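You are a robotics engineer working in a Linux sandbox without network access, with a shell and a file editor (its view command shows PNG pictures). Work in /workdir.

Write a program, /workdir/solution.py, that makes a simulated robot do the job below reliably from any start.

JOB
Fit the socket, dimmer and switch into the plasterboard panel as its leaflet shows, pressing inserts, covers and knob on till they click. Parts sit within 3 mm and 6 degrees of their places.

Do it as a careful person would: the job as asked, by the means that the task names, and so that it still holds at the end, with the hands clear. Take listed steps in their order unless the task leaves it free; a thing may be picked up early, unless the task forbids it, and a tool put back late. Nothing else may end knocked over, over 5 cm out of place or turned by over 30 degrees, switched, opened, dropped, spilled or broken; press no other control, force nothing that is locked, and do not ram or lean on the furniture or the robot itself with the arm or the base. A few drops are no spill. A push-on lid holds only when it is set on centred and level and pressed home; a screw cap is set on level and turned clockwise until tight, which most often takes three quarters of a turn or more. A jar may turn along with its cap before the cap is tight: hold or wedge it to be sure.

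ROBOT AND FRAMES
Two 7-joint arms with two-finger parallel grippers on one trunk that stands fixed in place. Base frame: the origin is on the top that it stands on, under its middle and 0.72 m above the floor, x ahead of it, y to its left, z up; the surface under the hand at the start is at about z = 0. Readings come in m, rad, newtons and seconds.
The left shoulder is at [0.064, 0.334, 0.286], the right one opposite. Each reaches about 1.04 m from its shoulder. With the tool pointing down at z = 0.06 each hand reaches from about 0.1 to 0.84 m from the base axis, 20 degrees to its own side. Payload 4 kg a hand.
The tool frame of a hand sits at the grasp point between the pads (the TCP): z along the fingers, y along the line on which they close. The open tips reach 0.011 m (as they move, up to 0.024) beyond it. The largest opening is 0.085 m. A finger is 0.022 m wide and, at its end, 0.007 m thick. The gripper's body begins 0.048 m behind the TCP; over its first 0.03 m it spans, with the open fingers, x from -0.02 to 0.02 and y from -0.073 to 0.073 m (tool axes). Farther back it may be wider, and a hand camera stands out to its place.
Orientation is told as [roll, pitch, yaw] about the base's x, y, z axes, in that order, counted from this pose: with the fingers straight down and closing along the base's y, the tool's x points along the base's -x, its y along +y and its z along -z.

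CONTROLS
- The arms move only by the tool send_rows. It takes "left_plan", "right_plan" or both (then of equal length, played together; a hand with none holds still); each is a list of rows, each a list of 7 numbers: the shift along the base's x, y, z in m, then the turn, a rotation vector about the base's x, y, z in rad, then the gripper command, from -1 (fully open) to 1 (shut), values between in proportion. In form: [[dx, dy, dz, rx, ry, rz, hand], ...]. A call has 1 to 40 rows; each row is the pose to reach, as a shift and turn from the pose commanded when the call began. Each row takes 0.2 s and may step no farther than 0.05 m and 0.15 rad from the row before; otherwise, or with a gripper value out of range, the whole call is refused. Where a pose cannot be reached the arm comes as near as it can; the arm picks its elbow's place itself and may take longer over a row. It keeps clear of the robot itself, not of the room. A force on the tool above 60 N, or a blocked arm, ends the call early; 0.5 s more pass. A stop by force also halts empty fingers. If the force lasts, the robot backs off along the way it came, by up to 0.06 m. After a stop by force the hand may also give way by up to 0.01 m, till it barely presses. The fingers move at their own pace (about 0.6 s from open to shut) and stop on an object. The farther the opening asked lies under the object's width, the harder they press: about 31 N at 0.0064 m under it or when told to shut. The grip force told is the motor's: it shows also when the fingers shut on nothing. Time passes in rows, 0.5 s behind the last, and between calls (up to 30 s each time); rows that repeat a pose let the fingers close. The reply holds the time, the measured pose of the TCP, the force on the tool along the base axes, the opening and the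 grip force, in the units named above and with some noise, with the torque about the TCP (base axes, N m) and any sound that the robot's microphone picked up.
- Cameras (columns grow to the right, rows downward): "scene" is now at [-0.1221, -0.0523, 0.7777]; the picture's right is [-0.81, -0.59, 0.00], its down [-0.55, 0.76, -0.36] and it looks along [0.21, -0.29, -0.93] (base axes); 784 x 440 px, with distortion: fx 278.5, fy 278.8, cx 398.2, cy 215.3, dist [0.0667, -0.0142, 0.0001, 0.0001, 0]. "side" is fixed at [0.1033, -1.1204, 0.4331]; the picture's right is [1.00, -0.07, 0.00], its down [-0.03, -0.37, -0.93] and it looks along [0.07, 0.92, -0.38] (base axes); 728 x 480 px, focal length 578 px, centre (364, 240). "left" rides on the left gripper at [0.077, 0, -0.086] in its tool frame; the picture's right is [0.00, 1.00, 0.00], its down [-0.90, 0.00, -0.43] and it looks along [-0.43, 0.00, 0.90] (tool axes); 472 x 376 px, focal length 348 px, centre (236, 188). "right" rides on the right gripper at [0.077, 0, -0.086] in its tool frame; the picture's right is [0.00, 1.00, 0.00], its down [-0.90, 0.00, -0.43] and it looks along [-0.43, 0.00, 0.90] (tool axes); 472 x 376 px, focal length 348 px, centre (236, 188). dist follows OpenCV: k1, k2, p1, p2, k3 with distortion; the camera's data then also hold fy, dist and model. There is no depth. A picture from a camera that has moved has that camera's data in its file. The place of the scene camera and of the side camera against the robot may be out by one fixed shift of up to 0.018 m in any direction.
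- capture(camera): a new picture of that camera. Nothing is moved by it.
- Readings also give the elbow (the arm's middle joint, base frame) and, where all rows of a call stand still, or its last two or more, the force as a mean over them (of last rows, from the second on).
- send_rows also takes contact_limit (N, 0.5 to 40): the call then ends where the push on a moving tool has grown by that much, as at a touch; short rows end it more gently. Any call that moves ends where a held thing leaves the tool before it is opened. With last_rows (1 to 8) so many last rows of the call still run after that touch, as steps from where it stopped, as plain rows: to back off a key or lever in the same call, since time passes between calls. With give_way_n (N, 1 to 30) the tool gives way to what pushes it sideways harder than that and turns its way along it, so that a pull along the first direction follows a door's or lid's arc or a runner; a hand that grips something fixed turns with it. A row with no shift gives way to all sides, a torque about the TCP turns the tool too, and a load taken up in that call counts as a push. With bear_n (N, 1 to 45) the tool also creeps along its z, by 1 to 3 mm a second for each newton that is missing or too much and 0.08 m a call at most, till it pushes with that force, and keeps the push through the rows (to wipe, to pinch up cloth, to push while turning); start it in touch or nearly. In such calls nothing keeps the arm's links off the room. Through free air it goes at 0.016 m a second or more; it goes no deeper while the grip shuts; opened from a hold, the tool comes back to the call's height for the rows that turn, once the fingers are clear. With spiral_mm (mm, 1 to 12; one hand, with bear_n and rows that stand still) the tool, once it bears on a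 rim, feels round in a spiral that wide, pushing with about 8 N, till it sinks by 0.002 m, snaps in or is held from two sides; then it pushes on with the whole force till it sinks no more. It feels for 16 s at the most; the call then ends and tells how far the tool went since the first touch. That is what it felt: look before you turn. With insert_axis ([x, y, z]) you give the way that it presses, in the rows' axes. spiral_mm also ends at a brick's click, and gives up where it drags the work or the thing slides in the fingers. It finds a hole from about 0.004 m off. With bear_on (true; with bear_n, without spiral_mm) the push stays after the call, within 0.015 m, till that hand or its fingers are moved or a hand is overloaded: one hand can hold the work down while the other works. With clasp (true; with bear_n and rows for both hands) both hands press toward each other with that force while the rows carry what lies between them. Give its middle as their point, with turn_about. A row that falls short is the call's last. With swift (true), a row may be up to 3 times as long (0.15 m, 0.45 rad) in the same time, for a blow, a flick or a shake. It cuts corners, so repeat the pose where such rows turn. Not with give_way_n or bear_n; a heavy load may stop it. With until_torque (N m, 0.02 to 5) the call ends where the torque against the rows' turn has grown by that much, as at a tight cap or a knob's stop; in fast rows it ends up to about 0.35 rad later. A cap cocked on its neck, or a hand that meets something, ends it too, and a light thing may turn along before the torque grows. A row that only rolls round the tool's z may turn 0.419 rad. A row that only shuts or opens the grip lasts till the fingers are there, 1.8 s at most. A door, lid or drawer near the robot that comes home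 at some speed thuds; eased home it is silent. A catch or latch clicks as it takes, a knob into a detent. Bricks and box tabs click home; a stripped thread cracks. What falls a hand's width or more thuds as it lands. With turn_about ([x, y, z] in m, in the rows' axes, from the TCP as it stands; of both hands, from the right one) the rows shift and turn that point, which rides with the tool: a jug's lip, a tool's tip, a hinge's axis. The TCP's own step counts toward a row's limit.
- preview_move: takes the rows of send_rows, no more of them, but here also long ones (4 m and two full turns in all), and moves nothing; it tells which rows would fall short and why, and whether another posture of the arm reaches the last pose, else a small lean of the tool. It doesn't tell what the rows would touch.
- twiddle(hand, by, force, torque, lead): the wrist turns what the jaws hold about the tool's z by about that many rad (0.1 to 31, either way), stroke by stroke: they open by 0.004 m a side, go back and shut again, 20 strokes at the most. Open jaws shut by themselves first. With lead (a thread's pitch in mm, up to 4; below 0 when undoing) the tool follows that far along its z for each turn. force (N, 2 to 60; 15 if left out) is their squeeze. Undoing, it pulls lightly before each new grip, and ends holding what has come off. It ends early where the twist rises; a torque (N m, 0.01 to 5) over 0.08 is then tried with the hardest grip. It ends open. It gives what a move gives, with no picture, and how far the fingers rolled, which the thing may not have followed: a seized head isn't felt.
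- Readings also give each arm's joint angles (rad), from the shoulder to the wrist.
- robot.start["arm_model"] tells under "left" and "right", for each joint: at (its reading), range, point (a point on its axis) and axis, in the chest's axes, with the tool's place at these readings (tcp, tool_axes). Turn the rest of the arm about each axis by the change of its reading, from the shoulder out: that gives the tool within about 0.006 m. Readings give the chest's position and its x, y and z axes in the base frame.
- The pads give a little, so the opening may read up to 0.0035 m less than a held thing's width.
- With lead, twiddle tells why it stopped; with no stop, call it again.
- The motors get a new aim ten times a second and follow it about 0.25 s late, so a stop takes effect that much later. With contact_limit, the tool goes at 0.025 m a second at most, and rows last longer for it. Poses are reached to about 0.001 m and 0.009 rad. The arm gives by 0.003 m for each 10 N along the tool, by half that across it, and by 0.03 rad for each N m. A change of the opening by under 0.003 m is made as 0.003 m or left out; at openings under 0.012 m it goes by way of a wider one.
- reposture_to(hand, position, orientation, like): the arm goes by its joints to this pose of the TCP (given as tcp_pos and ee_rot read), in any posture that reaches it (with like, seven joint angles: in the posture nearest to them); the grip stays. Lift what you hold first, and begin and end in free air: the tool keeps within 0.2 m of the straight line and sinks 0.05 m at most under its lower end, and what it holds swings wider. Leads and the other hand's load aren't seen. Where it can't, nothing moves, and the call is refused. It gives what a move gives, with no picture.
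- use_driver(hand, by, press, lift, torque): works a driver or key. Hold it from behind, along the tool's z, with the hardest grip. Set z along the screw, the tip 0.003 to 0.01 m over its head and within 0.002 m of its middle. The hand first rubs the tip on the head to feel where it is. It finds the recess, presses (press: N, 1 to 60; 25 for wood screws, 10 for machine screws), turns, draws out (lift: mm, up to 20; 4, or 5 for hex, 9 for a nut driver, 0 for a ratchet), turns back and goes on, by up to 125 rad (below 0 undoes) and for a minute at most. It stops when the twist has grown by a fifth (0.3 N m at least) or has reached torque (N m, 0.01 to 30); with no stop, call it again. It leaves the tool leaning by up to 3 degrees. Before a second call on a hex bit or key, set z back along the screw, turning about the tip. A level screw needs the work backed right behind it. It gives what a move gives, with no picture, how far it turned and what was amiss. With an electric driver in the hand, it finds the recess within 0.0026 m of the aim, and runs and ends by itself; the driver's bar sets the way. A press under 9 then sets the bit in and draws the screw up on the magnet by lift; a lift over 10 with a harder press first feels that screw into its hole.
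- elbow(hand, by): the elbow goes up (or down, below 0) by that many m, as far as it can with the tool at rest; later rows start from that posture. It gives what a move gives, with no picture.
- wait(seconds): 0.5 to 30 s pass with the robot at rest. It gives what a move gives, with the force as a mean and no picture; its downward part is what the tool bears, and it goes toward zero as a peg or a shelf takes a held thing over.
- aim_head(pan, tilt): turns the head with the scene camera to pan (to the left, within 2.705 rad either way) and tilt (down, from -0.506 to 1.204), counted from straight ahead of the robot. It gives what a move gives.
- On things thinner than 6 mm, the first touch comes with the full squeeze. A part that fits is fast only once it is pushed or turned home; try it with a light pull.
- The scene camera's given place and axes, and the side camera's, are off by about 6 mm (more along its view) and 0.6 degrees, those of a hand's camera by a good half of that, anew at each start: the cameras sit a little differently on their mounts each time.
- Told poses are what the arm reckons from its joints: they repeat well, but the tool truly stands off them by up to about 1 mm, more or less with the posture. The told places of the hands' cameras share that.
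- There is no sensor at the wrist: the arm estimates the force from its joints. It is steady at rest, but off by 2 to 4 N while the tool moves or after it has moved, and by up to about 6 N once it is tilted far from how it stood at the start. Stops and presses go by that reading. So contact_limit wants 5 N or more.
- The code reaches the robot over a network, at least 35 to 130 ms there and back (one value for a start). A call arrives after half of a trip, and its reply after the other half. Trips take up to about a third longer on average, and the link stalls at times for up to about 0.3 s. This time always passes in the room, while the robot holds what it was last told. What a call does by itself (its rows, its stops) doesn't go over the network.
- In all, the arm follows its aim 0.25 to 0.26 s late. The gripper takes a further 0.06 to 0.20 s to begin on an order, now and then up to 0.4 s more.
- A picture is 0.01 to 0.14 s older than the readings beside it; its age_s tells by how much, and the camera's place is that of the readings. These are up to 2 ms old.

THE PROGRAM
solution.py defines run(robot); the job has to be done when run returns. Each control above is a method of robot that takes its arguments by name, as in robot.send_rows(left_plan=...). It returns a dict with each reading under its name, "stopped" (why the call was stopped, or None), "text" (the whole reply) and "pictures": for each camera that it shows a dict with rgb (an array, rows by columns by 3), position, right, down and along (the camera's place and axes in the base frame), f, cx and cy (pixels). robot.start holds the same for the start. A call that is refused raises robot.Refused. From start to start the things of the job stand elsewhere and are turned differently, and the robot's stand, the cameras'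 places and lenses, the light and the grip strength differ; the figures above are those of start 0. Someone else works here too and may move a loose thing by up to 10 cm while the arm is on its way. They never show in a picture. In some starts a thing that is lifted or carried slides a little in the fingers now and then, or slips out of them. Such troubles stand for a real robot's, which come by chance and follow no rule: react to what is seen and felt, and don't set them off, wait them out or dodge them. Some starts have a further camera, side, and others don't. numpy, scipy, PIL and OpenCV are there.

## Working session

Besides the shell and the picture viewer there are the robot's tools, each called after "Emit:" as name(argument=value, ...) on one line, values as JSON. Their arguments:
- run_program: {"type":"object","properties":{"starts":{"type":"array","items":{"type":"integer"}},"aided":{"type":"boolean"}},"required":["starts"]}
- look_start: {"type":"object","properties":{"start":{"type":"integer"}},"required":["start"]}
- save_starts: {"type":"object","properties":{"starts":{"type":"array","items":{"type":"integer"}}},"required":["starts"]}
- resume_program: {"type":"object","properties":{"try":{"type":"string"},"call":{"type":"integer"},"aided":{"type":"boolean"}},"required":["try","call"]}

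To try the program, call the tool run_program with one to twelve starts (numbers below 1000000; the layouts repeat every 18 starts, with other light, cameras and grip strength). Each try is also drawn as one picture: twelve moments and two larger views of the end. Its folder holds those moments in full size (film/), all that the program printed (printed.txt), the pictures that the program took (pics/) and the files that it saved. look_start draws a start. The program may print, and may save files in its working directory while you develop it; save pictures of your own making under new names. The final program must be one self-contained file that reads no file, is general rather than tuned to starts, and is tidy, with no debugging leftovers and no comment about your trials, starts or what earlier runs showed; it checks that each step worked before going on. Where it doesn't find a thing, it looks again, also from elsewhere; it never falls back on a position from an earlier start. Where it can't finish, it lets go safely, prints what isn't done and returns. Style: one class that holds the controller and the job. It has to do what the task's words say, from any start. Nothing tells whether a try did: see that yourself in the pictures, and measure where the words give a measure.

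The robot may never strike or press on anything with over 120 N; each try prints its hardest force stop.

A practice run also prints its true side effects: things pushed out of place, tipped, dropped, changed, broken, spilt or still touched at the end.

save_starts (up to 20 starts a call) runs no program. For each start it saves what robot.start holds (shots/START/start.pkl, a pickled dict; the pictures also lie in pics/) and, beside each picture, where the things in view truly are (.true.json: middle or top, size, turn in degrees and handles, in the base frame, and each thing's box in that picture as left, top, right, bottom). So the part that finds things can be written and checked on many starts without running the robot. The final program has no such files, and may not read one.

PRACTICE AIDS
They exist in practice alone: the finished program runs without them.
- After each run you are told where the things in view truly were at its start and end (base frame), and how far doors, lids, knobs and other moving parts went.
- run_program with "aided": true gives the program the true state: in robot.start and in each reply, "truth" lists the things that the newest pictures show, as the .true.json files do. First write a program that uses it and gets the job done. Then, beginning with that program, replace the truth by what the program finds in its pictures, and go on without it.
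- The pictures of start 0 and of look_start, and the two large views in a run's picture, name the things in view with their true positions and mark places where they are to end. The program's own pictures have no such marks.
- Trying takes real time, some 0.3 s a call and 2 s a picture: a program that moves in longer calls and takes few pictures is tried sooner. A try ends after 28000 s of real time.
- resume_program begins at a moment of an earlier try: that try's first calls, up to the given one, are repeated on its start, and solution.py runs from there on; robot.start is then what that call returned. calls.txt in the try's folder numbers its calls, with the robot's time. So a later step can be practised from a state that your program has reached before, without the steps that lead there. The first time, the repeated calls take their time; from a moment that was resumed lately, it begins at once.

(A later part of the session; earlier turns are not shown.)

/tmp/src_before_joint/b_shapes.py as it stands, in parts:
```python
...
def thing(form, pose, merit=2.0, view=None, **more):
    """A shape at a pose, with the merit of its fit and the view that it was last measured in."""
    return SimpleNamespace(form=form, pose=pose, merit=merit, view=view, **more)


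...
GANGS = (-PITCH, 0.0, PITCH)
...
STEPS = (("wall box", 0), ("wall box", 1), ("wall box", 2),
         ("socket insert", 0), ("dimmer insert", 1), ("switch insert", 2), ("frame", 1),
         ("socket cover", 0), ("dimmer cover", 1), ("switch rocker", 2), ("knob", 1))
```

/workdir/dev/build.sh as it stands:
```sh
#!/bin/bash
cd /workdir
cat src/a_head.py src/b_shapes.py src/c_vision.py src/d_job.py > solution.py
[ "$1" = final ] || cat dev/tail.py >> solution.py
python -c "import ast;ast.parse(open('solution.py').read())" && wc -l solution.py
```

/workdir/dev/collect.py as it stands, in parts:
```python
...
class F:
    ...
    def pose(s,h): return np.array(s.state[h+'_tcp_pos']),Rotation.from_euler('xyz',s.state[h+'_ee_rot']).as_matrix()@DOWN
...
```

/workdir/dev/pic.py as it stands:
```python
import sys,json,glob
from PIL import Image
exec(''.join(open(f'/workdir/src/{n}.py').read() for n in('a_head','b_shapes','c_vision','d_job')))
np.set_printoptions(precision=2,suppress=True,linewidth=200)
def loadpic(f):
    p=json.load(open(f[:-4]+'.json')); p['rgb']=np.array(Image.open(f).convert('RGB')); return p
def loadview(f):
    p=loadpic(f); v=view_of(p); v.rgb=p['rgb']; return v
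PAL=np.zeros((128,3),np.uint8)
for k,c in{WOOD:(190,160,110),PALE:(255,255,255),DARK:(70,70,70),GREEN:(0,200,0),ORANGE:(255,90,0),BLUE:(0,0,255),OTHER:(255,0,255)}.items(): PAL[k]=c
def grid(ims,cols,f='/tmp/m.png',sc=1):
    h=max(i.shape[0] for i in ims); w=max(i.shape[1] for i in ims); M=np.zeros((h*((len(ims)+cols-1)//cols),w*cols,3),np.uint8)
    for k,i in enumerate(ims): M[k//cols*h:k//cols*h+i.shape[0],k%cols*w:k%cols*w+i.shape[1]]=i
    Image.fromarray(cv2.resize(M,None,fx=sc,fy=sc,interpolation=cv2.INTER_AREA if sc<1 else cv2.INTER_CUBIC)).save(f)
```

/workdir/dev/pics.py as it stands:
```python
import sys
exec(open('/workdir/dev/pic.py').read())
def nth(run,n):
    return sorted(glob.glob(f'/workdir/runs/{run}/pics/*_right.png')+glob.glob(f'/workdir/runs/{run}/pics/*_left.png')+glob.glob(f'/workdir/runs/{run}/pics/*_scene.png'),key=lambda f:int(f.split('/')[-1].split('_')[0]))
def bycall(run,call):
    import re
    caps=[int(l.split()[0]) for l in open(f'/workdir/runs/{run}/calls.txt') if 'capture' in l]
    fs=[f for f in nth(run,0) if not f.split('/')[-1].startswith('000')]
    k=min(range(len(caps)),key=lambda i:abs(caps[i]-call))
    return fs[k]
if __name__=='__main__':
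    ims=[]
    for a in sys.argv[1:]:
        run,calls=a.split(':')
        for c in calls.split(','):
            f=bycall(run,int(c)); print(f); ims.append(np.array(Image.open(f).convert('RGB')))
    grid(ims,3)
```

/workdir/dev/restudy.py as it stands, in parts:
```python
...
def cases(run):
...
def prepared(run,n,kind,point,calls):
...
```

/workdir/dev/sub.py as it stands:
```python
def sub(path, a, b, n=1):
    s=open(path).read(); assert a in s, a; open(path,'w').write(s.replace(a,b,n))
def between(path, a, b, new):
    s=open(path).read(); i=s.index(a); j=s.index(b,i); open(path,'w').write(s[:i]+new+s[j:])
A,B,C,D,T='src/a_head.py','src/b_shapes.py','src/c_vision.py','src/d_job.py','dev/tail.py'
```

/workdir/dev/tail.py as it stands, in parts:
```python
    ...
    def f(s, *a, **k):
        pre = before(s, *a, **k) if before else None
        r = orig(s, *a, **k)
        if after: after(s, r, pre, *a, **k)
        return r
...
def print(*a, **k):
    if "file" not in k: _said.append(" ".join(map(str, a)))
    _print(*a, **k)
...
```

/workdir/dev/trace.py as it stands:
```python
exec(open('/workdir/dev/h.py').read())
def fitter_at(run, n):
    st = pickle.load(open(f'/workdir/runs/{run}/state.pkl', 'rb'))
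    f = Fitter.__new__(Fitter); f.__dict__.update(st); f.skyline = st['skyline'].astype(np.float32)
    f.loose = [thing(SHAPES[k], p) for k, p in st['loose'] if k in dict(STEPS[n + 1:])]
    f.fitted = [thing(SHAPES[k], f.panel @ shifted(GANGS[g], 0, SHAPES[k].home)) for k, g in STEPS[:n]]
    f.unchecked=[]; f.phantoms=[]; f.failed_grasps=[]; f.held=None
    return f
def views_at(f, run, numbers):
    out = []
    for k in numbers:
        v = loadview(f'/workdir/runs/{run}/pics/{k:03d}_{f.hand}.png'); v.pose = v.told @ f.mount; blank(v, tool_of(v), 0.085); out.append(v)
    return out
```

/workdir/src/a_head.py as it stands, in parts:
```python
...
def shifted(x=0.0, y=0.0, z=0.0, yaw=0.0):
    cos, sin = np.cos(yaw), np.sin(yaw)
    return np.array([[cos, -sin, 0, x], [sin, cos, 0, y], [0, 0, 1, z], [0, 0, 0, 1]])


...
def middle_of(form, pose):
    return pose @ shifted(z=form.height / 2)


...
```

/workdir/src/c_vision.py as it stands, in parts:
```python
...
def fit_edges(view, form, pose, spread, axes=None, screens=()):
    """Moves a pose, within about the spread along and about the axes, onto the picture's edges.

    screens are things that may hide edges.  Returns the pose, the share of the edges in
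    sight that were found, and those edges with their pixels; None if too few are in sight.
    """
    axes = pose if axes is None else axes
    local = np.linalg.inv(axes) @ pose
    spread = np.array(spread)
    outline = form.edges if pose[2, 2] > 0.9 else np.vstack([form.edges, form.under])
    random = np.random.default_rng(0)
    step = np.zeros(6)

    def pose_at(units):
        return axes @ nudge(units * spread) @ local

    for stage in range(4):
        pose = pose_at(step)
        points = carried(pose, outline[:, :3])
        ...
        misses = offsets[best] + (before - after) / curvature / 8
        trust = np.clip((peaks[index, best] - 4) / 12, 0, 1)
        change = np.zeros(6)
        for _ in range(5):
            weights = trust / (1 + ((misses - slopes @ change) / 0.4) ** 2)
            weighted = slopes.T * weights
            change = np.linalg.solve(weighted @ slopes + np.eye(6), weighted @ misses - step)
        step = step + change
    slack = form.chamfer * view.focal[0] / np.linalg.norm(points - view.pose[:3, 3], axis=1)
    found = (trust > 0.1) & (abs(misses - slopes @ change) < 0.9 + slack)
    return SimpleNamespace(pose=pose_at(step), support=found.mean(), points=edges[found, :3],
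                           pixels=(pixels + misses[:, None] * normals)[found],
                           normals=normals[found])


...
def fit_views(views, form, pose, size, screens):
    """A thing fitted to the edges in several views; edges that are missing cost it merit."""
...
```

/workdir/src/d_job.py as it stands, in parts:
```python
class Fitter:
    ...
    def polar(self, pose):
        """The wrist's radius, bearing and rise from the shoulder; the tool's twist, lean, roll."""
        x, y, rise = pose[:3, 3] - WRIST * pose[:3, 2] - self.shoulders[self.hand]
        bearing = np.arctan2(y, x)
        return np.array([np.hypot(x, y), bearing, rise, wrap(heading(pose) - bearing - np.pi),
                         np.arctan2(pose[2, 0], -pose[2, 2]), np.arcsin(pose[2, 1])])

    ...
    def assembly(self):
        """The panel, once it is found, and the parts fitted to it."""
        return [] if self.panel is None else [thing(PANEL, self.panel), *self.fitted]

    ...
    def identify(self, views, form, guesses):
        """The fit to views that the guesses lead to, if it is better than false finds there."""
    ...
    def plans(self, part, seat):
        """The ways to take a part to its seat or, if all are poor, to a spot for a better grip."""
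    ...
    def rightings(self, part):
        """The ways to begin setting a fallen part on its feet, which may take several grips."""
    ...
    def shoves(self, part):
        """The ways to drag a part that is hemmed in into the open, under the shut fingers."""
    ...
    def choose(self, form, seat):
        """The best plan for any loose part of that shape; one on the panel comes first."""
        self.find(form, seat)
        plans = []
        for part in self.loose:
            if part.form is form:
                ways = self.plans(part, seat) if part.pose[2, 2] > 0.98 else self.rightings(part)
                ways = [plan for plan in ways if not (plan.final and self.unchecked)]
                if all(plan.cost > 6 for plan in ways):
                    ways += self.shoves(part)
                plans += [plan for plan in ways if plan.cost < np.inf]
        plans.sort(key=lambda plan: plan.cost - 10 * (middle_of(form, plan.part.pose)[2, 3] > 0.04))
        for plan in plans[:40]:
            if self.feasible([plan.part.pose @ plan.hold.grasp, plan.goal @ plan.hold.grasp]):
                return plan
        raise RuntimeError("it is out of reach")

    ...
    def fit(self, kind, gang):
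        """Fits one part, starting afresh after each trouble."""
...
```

View /tmp/m.png

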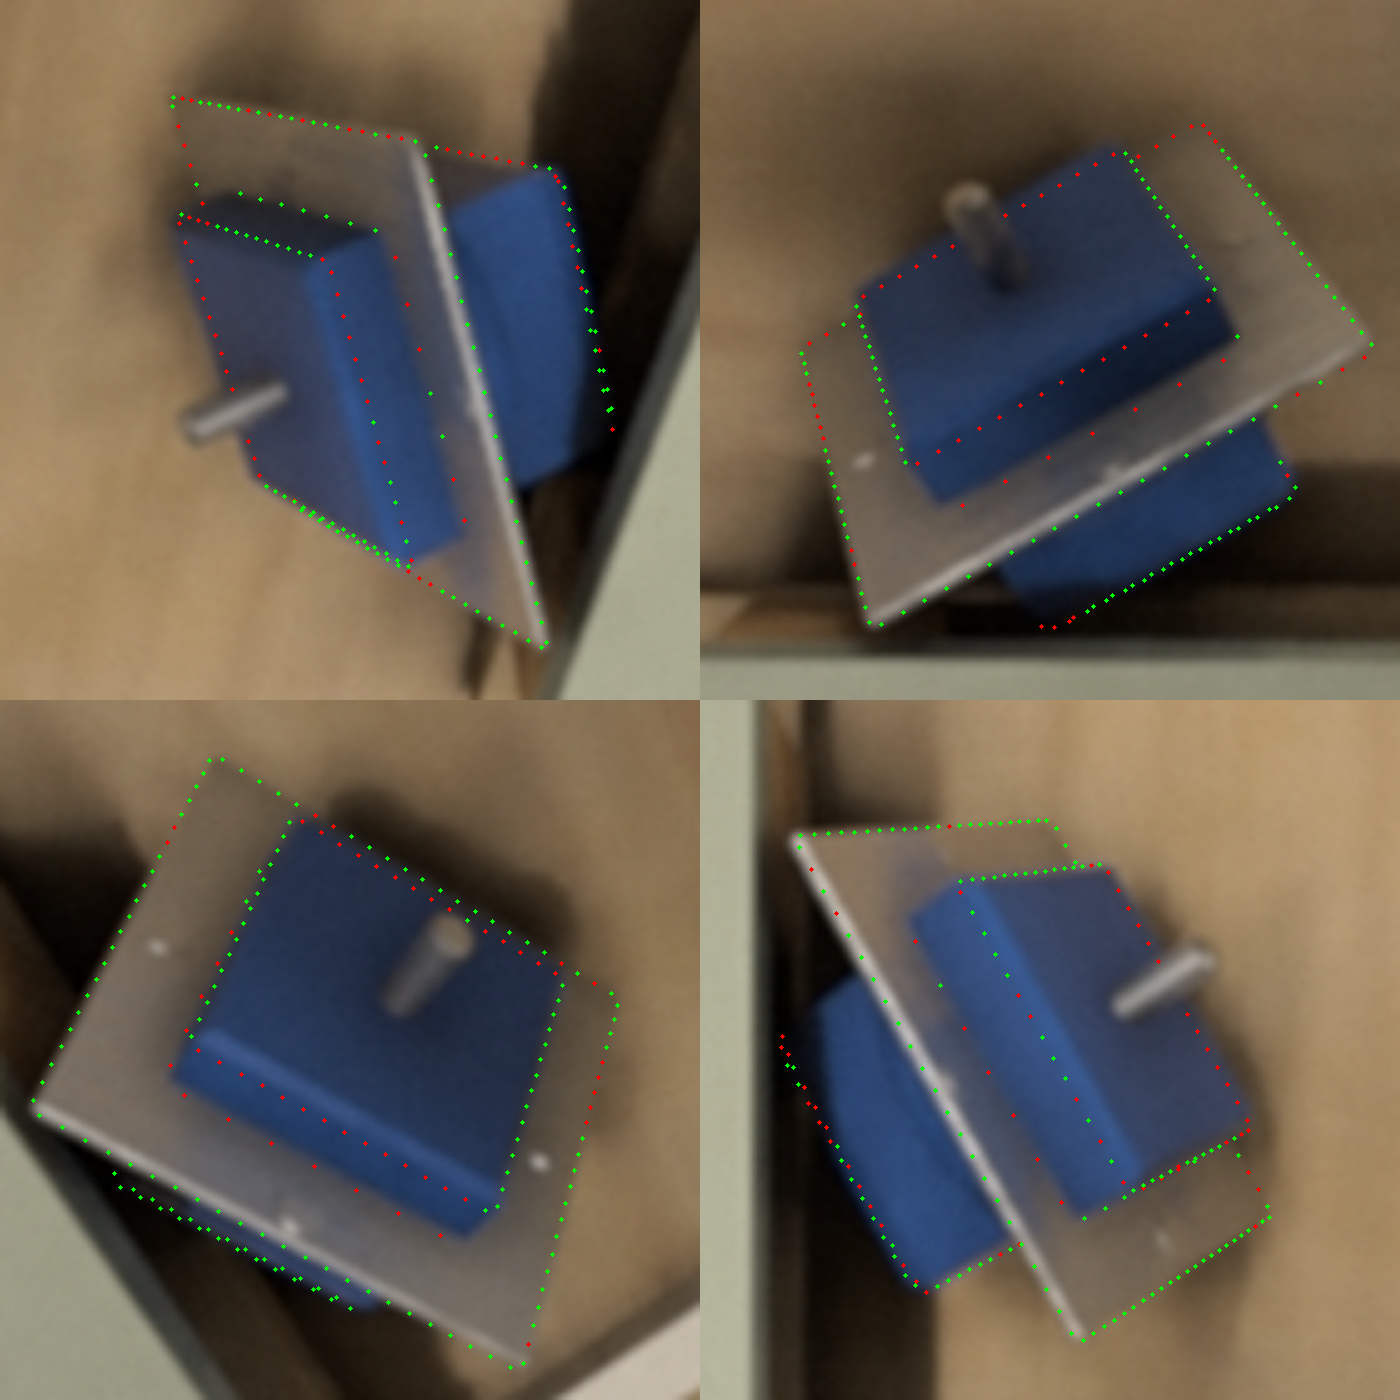

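```bash
cd /workdir; ls /tmp/rs_* | wc -l; ls /tmp/rs_* | sed 's/_[0-9]*.pkl//' | sort | uniq -c; for d in runs/04[5-9]_* runs/05*; do n=$(grep -c SEARCH $d/log.txt 2>/dev/null); [ "$n" != 0 ] && echo -n "$(basename $d):$n "; done; cat dev/h.py
```

```text
35
     17 /tmp/rs_053_start140
      3 /tmp/rs_053_start142
     14 /tmp/rs_053_start143
      1 /tmp/rs_055_start154
046_start108:2 046_start110:1 046_start111:1 046_start113:1 046_start114:2 046_start115:1 046_start117:2 046_start118:9 046_start119:1 047_start117:147 047_start118:156 047_start120:13 047_start121:5 048_start118:11 049_start118:8 050_start122:8 050_start123:8 050_start124:9 050_start125:10 051_start124:8 052_start132:2 052_start135:1 052_start136:1 052_start137:1 053_start138:6 053_start139:5 053_start140:27 053_start141:6 053_start142:7 053_start143:14 054_start144:5 054_start145:3 054_start146:5 054_start147:5 054_start148:7 055_start149:11 055_start150:9 055_start151:2 055_start152:10 055_start153:8 055_start154:19 exec(open('/workdir/dev/pic.py').read())
import pickle
CAM=np.eye(4); 
a=np.arcsin(0.43); 
def tool_of(v):
    c=np.eye(4); c[:3,0]=[0,1,0]; c[:3,2]=[-0.4329,0,0.9014]; c[:3,1]=np.cross(c[:3,2],c[:3,0]); c[:3,3]=[0.077,0,-0.086]
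    return v.told@np.linalg.inv(c)
def blank(v,tool,w,k=21):
    fingers = np.zeros_like(v.colours)
    for solid in finger_solids(w):
        cv2.fillConvexPoly(fingers, cv2.convexHull(np.int32(project(v, carried(tool, corners(solid))))), 1)
    v.colours[cv2.dilate(fingers, np.ones((k, k))) > 0] = 0
def draw(v,form,pose,fit=None,sc=2):
    im=cv2.resize(v.rgb,None,fx=sc,fy=sc,interpolation=cv2.INTER_CUBIC)
    for p in project(v,carried(pose,form.edges[:,:3])): cv2.circle(im,tuple(np.int32((p+0.5)*sc)),1,(0,0,255),-1)
    if fit:
        for p in fit.pixels: cv2.circle(im,tuple(np.int32((p+0.5)*sc)),2,(255,0,0),-1)
    return im
import time
def pics(run): return sorted(glob.glob(f'runs/{run}/pics/*_right.png'),key=lambda f:int(f.split('/')[-1].split('_')[0]))
def views_of(run,src,idx):
    st=pickle.load(open(f'runs/{src}/state.pkl','rb')); out=[]
    for f in [pics(run)[i] for i in idx]:
        v=loadview(f); v.pose=v.told@st['mount']; blank(v,tool_of(v),0.085); v.screens=[]
        c=v.colours
        v.novelty=np.select([c==0,c&(BARE|GREEN)>0,c&WOOD>0],[0,-1,-0.2],1).astype(np.float32); out.append(v)
    return out
def overlay(v,form,pose,sc=3,r=70):
    im=cv2.resize(v.rgb,None,fx=sc,fy=sc,interpolation=cv2.INTER_CUBIC)
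    for o,b,t in form.solids:
        for z in (b,t): cv2.polylines(im,[np.int32((project(v,carried(pose,np.c_[o,np.full(len(o),z)]))+.5)*sc)],True,(0,255,0),1)
    c=np.int32(project(v,carried(pose,np.array([0,0,form.height/2]))))
    c=np.clip(c,r,[472-r,376-r]); return im[(c[1]-r)*sc:(c[1]+r)*sc,(c[0]-r)*sc:(c[0]+r)*sc]
```

```bash
cd /workdir; cat > /tmp/r2.py <<'E'
exec(open('/workdir/dev/restudy.py').read())
src=open('/workdir/src/c_vision.py').read()
SL=[0.0]
exec(src.replace("slack = form.chamfer *","slack = (form.chamfer + (SL[0] if pose[2,2]<0.9 else 0)) *"))
def best(f,form,views,g):
    known=f.assembly()+f.loose
    fits=[thing(form,p) for p in g]
    for size, count in ((1.0, 10), (0.4, 6), (0.2, 3), (0.1, 1)):
        fits = [fit_views(views, form, fit.pose, size, known) for fit in fits]
        fits = sorted(filter(f.possible, fits), key=lambda fit: fit.merit)[-count:]
    return [(round(x.merit), round(float(np.arccos(np.clip(x.pose[2,2],-1,1))),1), np.round(middle_of(form,x.pose)[:3,3]*1000).tolist()) for x in fits]
for run in sys.argv[1:]:
    for n,kind,point,calls,found,mer in cases(run):
        if len(calls)<2: continue
        try: f,form,views,g=prepared(run,n,kind,point,calls)
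        except Exception as e: print('err',e); continue
        out=[]
        for s in (0.0,0.0007):
            SL[0]=s; out.append(best(f,form,views,g))
        print(run,kind,np.round(point*1000),'FOUND' if 'tilt' in found else '-',*out,flush=True)
E
(OMP_NUM_THREADS=1 python /tmp/r2.py 055_start154 053_start143 055_start149 > /tmp/o1.txt 2>&1 &) ; OMP_NUM_THREADS=1 timeout 570 python /tmp/r2.py 053_start140 053_start142 055_start152 > /tmp/o2.txt 2>&1; cat /tmp/o1.txt /tmp/o2.txt
```

```text
055_start154 wall box [ 396. -143.   23.] FOUND [(540, 0.0, [395.0, -143.0, 23.0])] [(540, 0.0, [395.0, -143.0, 23.0])]
055_start154 dimmer insert [ 365. -203.   28.] FOUND [(517, 0.5, [361.0, -203.0, 37.0])] [(629, 0.5, [361.0, -203.0, 37.0])]
055_start154 dimmer insert [ 365. -185.   28.] - [(-188, 1.0, [367.0, -178.0, 30.0])] [(405, 1.0, [367.0, -178.0, 30.0])]
055_start154 dimmer insert [ 368. -176.   28.] - [(-268, 1.0, [367.0, -178.0, 30.0])] [(464, 1.0, [367.0, -178.0, 30.0])]
055_start154 dimmer insert [ 365. -180.   28.] - [(-175, 1.0, [367.0, -178.0, 30.0])] [(445, 1.0, [367.0, -178.0, 30.0])]
055_start154 dimmer insert [ 371. -186.   28.] - [(-240, 1.0, [367.0, -178.0, 30.0])] [(447, 1.0, [367.0, -178.0, 30.0])]
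055_start154 dimmer insert [ 260. -209.   94.] - [(-1029, 2.1, [353.0, -184.0, 37.0])] [(-754, 2.1, [352.0, -184.0, 38.0])]
055_start154 dimmer insert [ 364. -185.   28.] - [(-187, 1.0, [367.0, -178.0, 30.0])] [(374, 1.0, [367.0, -178.0, 30.0])]
055_start154 dimmer insert [ 260. -280.   94.] - [(-993, 1.4, [338.0, -191.0, 71.0])] [(-672, 0.7, [269.0, -282.0, 72.0])]
055_start154 dimmer insert [ 364. -176.   28.] - [(-313, 1.0, [367.0, -178.0, 30.0])] [(483, 1.0, [367.0, -178.0, 30.0])]
055_start154 dimmer insert [ 260. -351.   94.] - [(-571, 1.7, [257.0, -351.0, 59.0])] [(-199, 1.7, [257.0, -351.0, 57.0])]
055_start154 dimmer insert [ 372. -159.   28.] - [(-103, 1.0, [367.0, -177.0, 29.0])] [(485, 1.0, [367.0, -177.0, 29.0])]
055_start154 dimmer insert [ 364. -176.   28.] - [(-281, 1.0, [367.0, -178.0, 30.0])] [(415, 1.0, [367.0, -178.0, 30.0])]
055_start154 dimmer insert [ 297. -166.   94.] - [(3, 1.0, [367.0, -178.0, 31.0])] [(460, 1.0, [368.0, -178.0, 31.0])]
055_start154 dimmer insert [ 369. -182.   28.] - [(-317, 1.0, [367.0, -178.0, 30.0])] [(476, 1.0, [367.0, -178.0, 30.0])]
055_start154 dimmer insert [ 379. -178.   28.] - [(-79, 1.0, [367.0, -178.0, 30.0])] [(489, 1.0, [367.0, -177.0, 30.0])]
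053_start140 wall box [254. -55.  23.] FOUND [(596, 0.0, [254.0, -55.0, 23.0])] [(596, 0.0, [254.0, -55.0, 23.0])]
053_start140 socket insert [ 490. -565.   20.] FOUND [(336, 3.1, [489.0, -568.0, 20.0])] [(600, 3.1, [489.0, -568.0, 20.0])]
053_start140 socket insert [ 390. -573.   20.] FOUND [(252, 3.1, [392.0, -573.0, 20.0])] [(524, 3.1, [392.0, -573.0, 20.0])]
053_start140 socket insert [221.  18.  20.] FOUND [(516, 1.0, [223.0, 20.0, 27.0])] [(660, 1.0, [223.0, 20.0, 27.0])]
053_start140 socket insert [ 401. -551.   20.] FOUND [(568, 0.0, [401.0, -551.0, 20.0])] [(568, 0.0, [401.0, -551.0, 20.0])]
053_start140 dimmer insert [ 438. -526.   27.] FOUND [(597, 0.0, [437.0, -526.0, 28.0])] [(597, 0.0, [437.0, -526.0, 28.0])]
053_start140 frame [ 372. -488.    6.] FOUND [(1215, 0.0, [372.0, -488.0, 6.0])] [(1215, 0.0, [372.0, -488.0, 6.0])]
053_start140 dimmer cover [ 102. -563.    7.] FOUND [(563, 3.1, [102.0, -562.0, 7.0])] [(611, 3.1, [102.0, -562.0, 7.0])]
053_start140 dimmer cover [135.  81.   7.] - [(340, 1.6, [138.0, 83.0, 27.0])] [(512, 1.6, [138.0, 83.0, 27.0])]
053_start140 dimmer cover [131.  94.   7.] - [(303, 1.6, [138.0, 83.0, 27.0])] [(475, 1.6, [138.0, 83.0, 27.0])]
053_start140 dimmer cover [ 260. -210.   73.] FOUND [(-41, 0.1, [261.0, -281.0, 64.0])] [(-41, 0.1, [261.0, -281.0, 64.0])]
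053_start140 dimmer cover [ 273. -196.   73.] FOUND [(-584, 0.2, [273.0, -249.0, 69.0])] [(-584, 0.2, [273.0, -249.0, 69.0])]
053_start140 dimmer cover [ 273. -197.   73.] - [(-569, 1.6, [272.0, -209.0, 77.0])] [(-424, 1.6, [272.0, -210.0, 77.0])]
053_start140 dimmer cover [131.  94.   7.] - [(308, 1.6, [138.0, 83.0, 27.0])] [(476, 1.6, [138.0, 83.0, 27.0])]
053_start140 dimmer cover [ 260. -210.   73.] - [(-869, 0.7, [258.0, -240.0, 73.0])] [(-689, 0.6, [257.0, -241.0, 73.0])]
053_start140 dimmer cover [ 260. -280.   73.] FOUND [(-360, 0.2, [262.0, -295.0, 67.0])] [(-360, 0.2, [262.0, -295.0, 67.0])]
053_start140 dimmer cover [ 260. -281.   73.] FOUND [(-220, 0.3, [260.0, -351.0, 62.0])] [(-220, 0.3, [260.0, -351.0, 62.0])]
053_start140 dimmer cover [ 261. -280.   73.] - [(-536, 0.3, [256.0, -302.0, 65.0])] [(-333, 1.3, [247.0, -293.0, 86.0])]
053_start140 dimmer cover [131.  94.   7.] - [(307, 1.6, [138.0, 83.0, 28.0])] [(487, 1.6, [138.0, 83.0, 28.0])]
053_start140 dimmer cover [ 260. -210.   73.] FOUND [(-171, 0.2, [259.0, -281.0, 64.0])] [(-171, 0.2, [259.0, -281.0, 64.0])]
053_start140 dimmer cover [ 265. -205.   73.] - [(-412, 0.4, [273.0, -195.0, 69.0])] [(-412, 0.4, [273.0, -195.0, 69.0])]
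053_start140 dimmer cover [131.  94.   7.] - [(339, 1.6, [138.0, 83.0, 27.0])] [(491, 1.6, [138.0, 83.0, 27.0])]
053_start140 dimmer cover [ 260. -210.   73.] - [(80, 0.1, [260.0, -279.0, 60.0])] [(80, 0.1, [260.0, -279.0, 60.0])]
053_start140 dimmer cover [ 260. -280.   73.] - [(26, 0.1, [260.0, -281.0, 61.0])] [(26, 0.1, [260.0, -281.0, 61.0])]
053_start140 dimmer cover [ 260. -352.   73.] - [(30, 0.4, [260.0, -280.0, 63.0])] [(30, 0.4, [260.0, -280.0, 63.0])]
```

```bash
cd /workdir; pkill -f r2.py; tail -n +17 /tmp/o1.txt | cut -c1-200; python - <<'E'
exec(open('dev/sub.py').read())
sub(C,"""    outline = form.edges if pose[2, 2] > 0.9 else np.vstack([form.edges, form.under])
""","""    outline, chamfer = form.edges, form.chamfer
    if pose[2, 2] < 0.9:
        outline, chamfer = np.vstack([outline, form.under]), chamfer + 0.0007
""")
sub(C,"slack = form.chamfer *","slack = chamfer *")
E
grep -v "travel\|drift\|held\|measure" runs/055_start151/log.txt | sed -n '/DROP dimmer/,$p' | head -30 | cut -c1-200;  grep SEARCH runs/055_start151/log.txt | cut -c1-100
```

```text
055_start154 dimmer insert [ 297. -394.   94.] - [(-322, 1.1, [360.0, -241.0, 108.0])] [(-248, 1.9, [255.0, -346.0, 40.0])]
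  DROP dimmer insert [ 363.  -283.8   60.1] 129.6
  RECOVER #239 pic 54  w 0.0851 [ 361.1 -281.6  113.5] -50.5 sup 0.94 ['dimmer insert: dropped on purpose']
  SEARCH dimmer insert [ 361.4 -273.6   27.5] #246-259 [('[ 349.9 -272.7   12.4] 133.1', 'tilt 0.51')] merits [(532, 0.5), (532, 0.5), (516, 0.5)]
  VISIT [ 259.5 -351.4   10.3] -0.1
  inspect [-0.2 -0.3 -0.4] [-1.  0. 26.] sup 1.00 n 144
  VISIT [ 259.7 -280.4   10.3] -0.1
  inspect [-0.3  1.1 -0.5] [-2.  1. -0.] sup 0.97 n 140
  plan dimmer insert [ 349.9 -272.7   12.4] 133.1 cost 8.40 turn 90 lean 0.46 ('RELAY', '[419.7  -3.2   0. ] 133.1')
  plan dimmer insert [ 349.7 -272.5   13.5] 133.3 cost 8.05 turn 90 lean 0.46 ('RELAY', '[419.7  -3.2   0. ] 133.3')
   #272 t=530 {'contact_limit': 8} z=52.8 tip=42.6 F [-2.0, 0.5, 0.7] w 0.0851 the force on the tool changed by as much 
   #273 t=531 {'contact_limit': 8} z=52.5 tip=42.2 F [-0.3, 1.7, 0.9] w 0.0851 the force on the tool changed by as much 
  RECOVER #273 pic 63  w 0.0851 [ 362.8 -278.5   52.5] -144.9 sup 0.97 ['dimmer insert: something is in the way']
  plan dimmer insert [ 349.8 -272.3   13.2] 133.4 cost 8.55 turn 90 lean 0.81 ('RELAY', '[483.  27.   0.] 88.4')
  plan dimmer insert [ 349.7 -272.8   13.4] 133.2 cost 8.23 turn 90 lean 0.81 ('RELAY', '[483.  27.   0.] 88.2')
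   #286 t=559 {'contact_limit': 8} z=55.6 tip=42.5 F [0.8, 1.3, -1.9] w 0.0851 the force on the tool changed by as much 
   #287 t=560 {'contact_limit': 8} z=55.5 tip=42.6 F [0.1, 1.9, 0.4] w 0.0857 the force on the tool changed by as much 
  RECOVER #287 pic 65  w 0.0857 [ 357.9 -282.4   55.5] -144.3 sup 0.97 ['dimmer insert: something is in the way']
  unwind [-1.6  0.2 -1.2  1.7  0.2  1.4 -0.3] [-0.7  0.1 -0.1  1.7  0.   1.4 -0. ]
  plan dimmer insert [ 349.8 -272.7   13.3] 133.4 cost 8.57 turn -0 lean 0.35 ('RELAY', '[419.7  -3.2   0. ] -136.6')
  plan dimmer insert [ 349.9 -273.    13.5] 133.5 cost 8.30 turn -0 lean 0.46 ('RELAY', '[419.7  -3.2   0. ] -136.5')
   #301 t=596 {'contact_limit': 8} z=49.7 tip=39.0 F [1.4, 0.0, 0.4] w 0.0851 the force on the tool changed by as much 
   #302 t=597 {'contact_limit': 8} z=49.6 tip=38.9 F [1.3, 0.0, 1.4] w 0.0851 the force on the tool changed by as much 
  RECOVER #302 pic 67  w 0.0851 [ 364.7 -265.4   49.6] 133.7 sup 0.96 ['dimmer insert: something is in the way']
  plan dimmer insert [ 350.2 -272.8   13.1] 133.4 cost 8.60 turn -90 lean -0.58 ('RELAY', '[340.  -33.1   0. ] -46.6')
  plan dimmer insert [ 349.8 -272.8   12.9] 133.3 cost 8.30 turn -90 lean -0.58 ('RELAY', '[340.  -33.1   0. ] -46.7')
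   #315 t=627 {'contact_limit': 8} z=53.6 tip=42.2 F [1.0, 1.2, 0.0] w 0.0851 the force on the tool changed by as much 
   #316 t=628 {'contact_limit': 8} z=53.5 tip=42.1 F [-0.8, 2.1, 0.0] w 0.0851 the force on the tool changed by as much 
  RECOVER #316 pic 69  w 0.0851 [ 361.2 -279.4   53.5] 35.7 sup 0.79 ['dimmer insert: something is in the way']
  plan dimmer insert [ 349.8 -272.6   12.6] 133.5 cost 8.64 turn 180 lean -0.35 ('RELAY', '[419.7  -3.2   0. ] 43.5')
  plan dimmer insert [ 350.2 -272.4   13.2] 133.1 cost 8.30 turn 180 lean -0.35 ('RELAY', '[419.7  -3.2   0. ] 43.1')
  SEARCH wall box [ 357.7 -198.7   23.5] #86-99 [('[ 372.1 -198.6   11.3] -47.3', 'tilt 0.21')] meri
  SEARCH dimmer insert [ 361.4 -273.6   27.5] #246-259 [('[ 349.9 -272.7   12.4] 133.1', 'tilt 0.51'
```

```bash
cd /workdir; python dev/pics.py 055_start151:249,252,255,258; grep "^loose\|calibrated" runs/055_start151/log.txt
```

```text
/workdir/runs/055_start151/pics/283_right.png
/workdir/runs/055_start151/pics/286_right.png
/workdir/runs/055_start151/pics/290_right.png
/workdir/runs/055_start151/pics/293_right.png
calibrated right 10 [ 259.7 -280.4    0. ] -90.1 [ 0.6 -2.8 -2.4] [ 4. -4.  4.]
loose [('wall box', 436.0, -42.0), ('wall box', 329.0, -57.0), ('socket cover', 151.0, 40.0), ('switch rocker', 318.0, 69.0), ('wall box', 219.0, -60.0), ('dimmer insert', 114.0, -528.0), ('knob', 333.0, -656.0), ('socket insert', 382.0, -481.0), ('switch insert', 258.0, -483.0), ('dimmer cover', 249.0, -602.0), ('frame', 420.0, -286.0)]
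```

View /tmp/m.png

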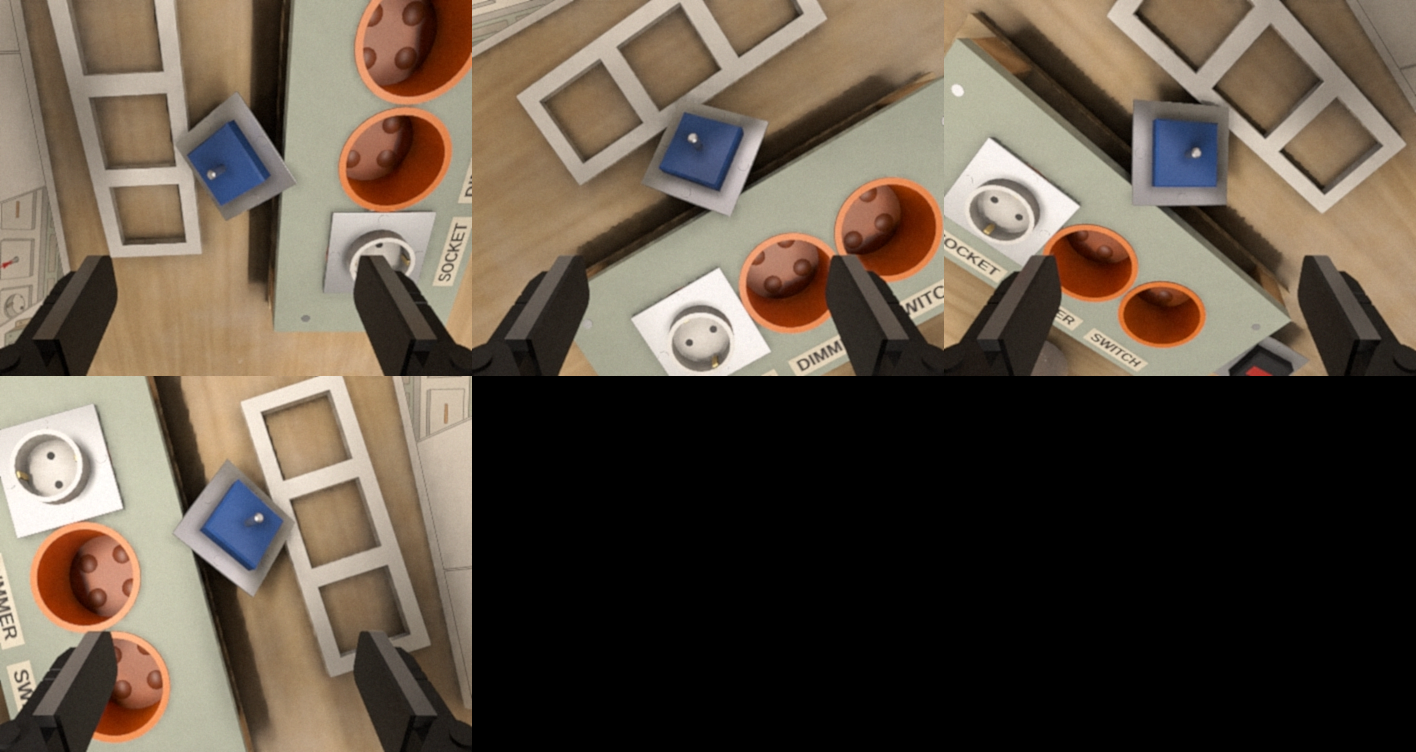

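```bash
cd /workdir; python - <<'E'
exec(open('dev/sub.py').read())
sub(D,"""                ways = self.plans(part, seat) if part.pose[2, 2] > 0.98 else self.rightings(part)
                ways = [plan for plan in ways if not (plan.final and self.unchecked)]
""","""                ways = self.plans(part, seat) if part.pose[2, 2] > 0.8 else []
                ways = [plan for plan in ways if not (plan.final and self.unchecked)]
                if part.pose[2, 2] < 0.98:
                    ways += self.rightings(part)
""")
E
cat > /tmp/r3.py <<'E'
exec(open('/workdir/dev/restudy.py').read())
for run,i in (('055_start151',1),('055_start154',1),('055_start151',0)):
    n,kind,point,calls,_,_=list(cases(run))[i]
    f,form,views,g=prepared(run,n,kind,point,calls)
    part=f.identify(views,form,g); f.loose.append(part); f.readings={}
    seat=f.panel@shifted(GANGS[STEPS[n][1]],0,form.home)
    for name,ways in (('plans',f.plans(part,seat)),('right',f.rightings(part)),('shove',f.shoves(part))):
        for p in sorted(ways,key=lambda p:p.cost)[:3]: print(run,kind,name,round(p.cost,2),p.final,round(p.hold.lean,2),np.round(f.polar(part.pose@p.hold.grasp),2))
E
python /tmp/r3.py
```

```text
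055_start151 dimmer insert plans 1.52 True -0.28 [ 0.43  0.31  0.06  2.01  0.05 -0.4 ]
055_start151 dimmer insert plans 1.56 True -0.35 [ 0.42  0.36  0.06  1.96 -0.02 -0.4 ]
055_start151 dimmer insert plans 2.11 True 0.35 [ 0.42  0.36  0.06 -1.18  0.02  0.4 ]
055_start151 dimmer insert right 8.62 False 0.34 [ 0.42  0.36  0.04 -1.18  0.02  0.4 ]
055_start151 dimmer insert right 8.62 False 0.34 [ 0.42  0.36  0.04 -1.18  0.02  0.4 ]
055_start151 dimmer insert right 8.63 False 0.34 [ 0.42  0.36  0.04 -1.18  0.02  0.4 ]
055_start154 dimmer insert plans 7.4 False 0.48 [ 0.42  0.56  0.07 -1.18  0.05  0.34]
055_start154 dimmer insert plans 7.53 False -0.48 [ 0.42  0.56  0.07  1.96 -0.05 -0.34]
055_start154 dimmer insert plans 7.67 False 0.35 [ 0.44  0.47  0.07 -1.09 -0.08  0.34]
055_start154 dimmer insert right 8.53 False -0.34 [ 0.43  0.48  0.05  2.05  0.09 -0.34]
055_start154 dimmer insert right 8.54 False -0.23 [ 0.45  0.4   0.04  2.12  0.2  -0.34]
055_start154 dimmer insert right 8.56 False -0.23 [ 0.45  0.4   0.04  2.12  0.2  -0.34]
055_start151 wall box plans 0.37 True -0.21 [ 0.33  0.39  0.09 -0.42 -0.   -0.02]
055_start151 wall box plans 0.44 True -0.28 [ 0.35  0.36  0.09 -0.4  -0.07 -0.02]
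055_start151 wall box plans 0.54 True -0.35 [ 0.37  0.34  0.09 -0.37 -0.14 -0.02]
055_start151 wall box right 0.02 False -0.12 [ 0.3   0.43  0.09 -0.46  0.09 -0.02]
055_start151 wall box right 0.02 False -0.23 [ 0.34  0.38  0.09 -0.41 -0.02 -0.02]
055_start151 wall box right 0.02 False 0.0 [ 0.27  0.49  0.08 -0.53  0.21 -0.02]
```

```bash
cd /workdir; dev/build.sh
```

```text
1788 solution.py
```

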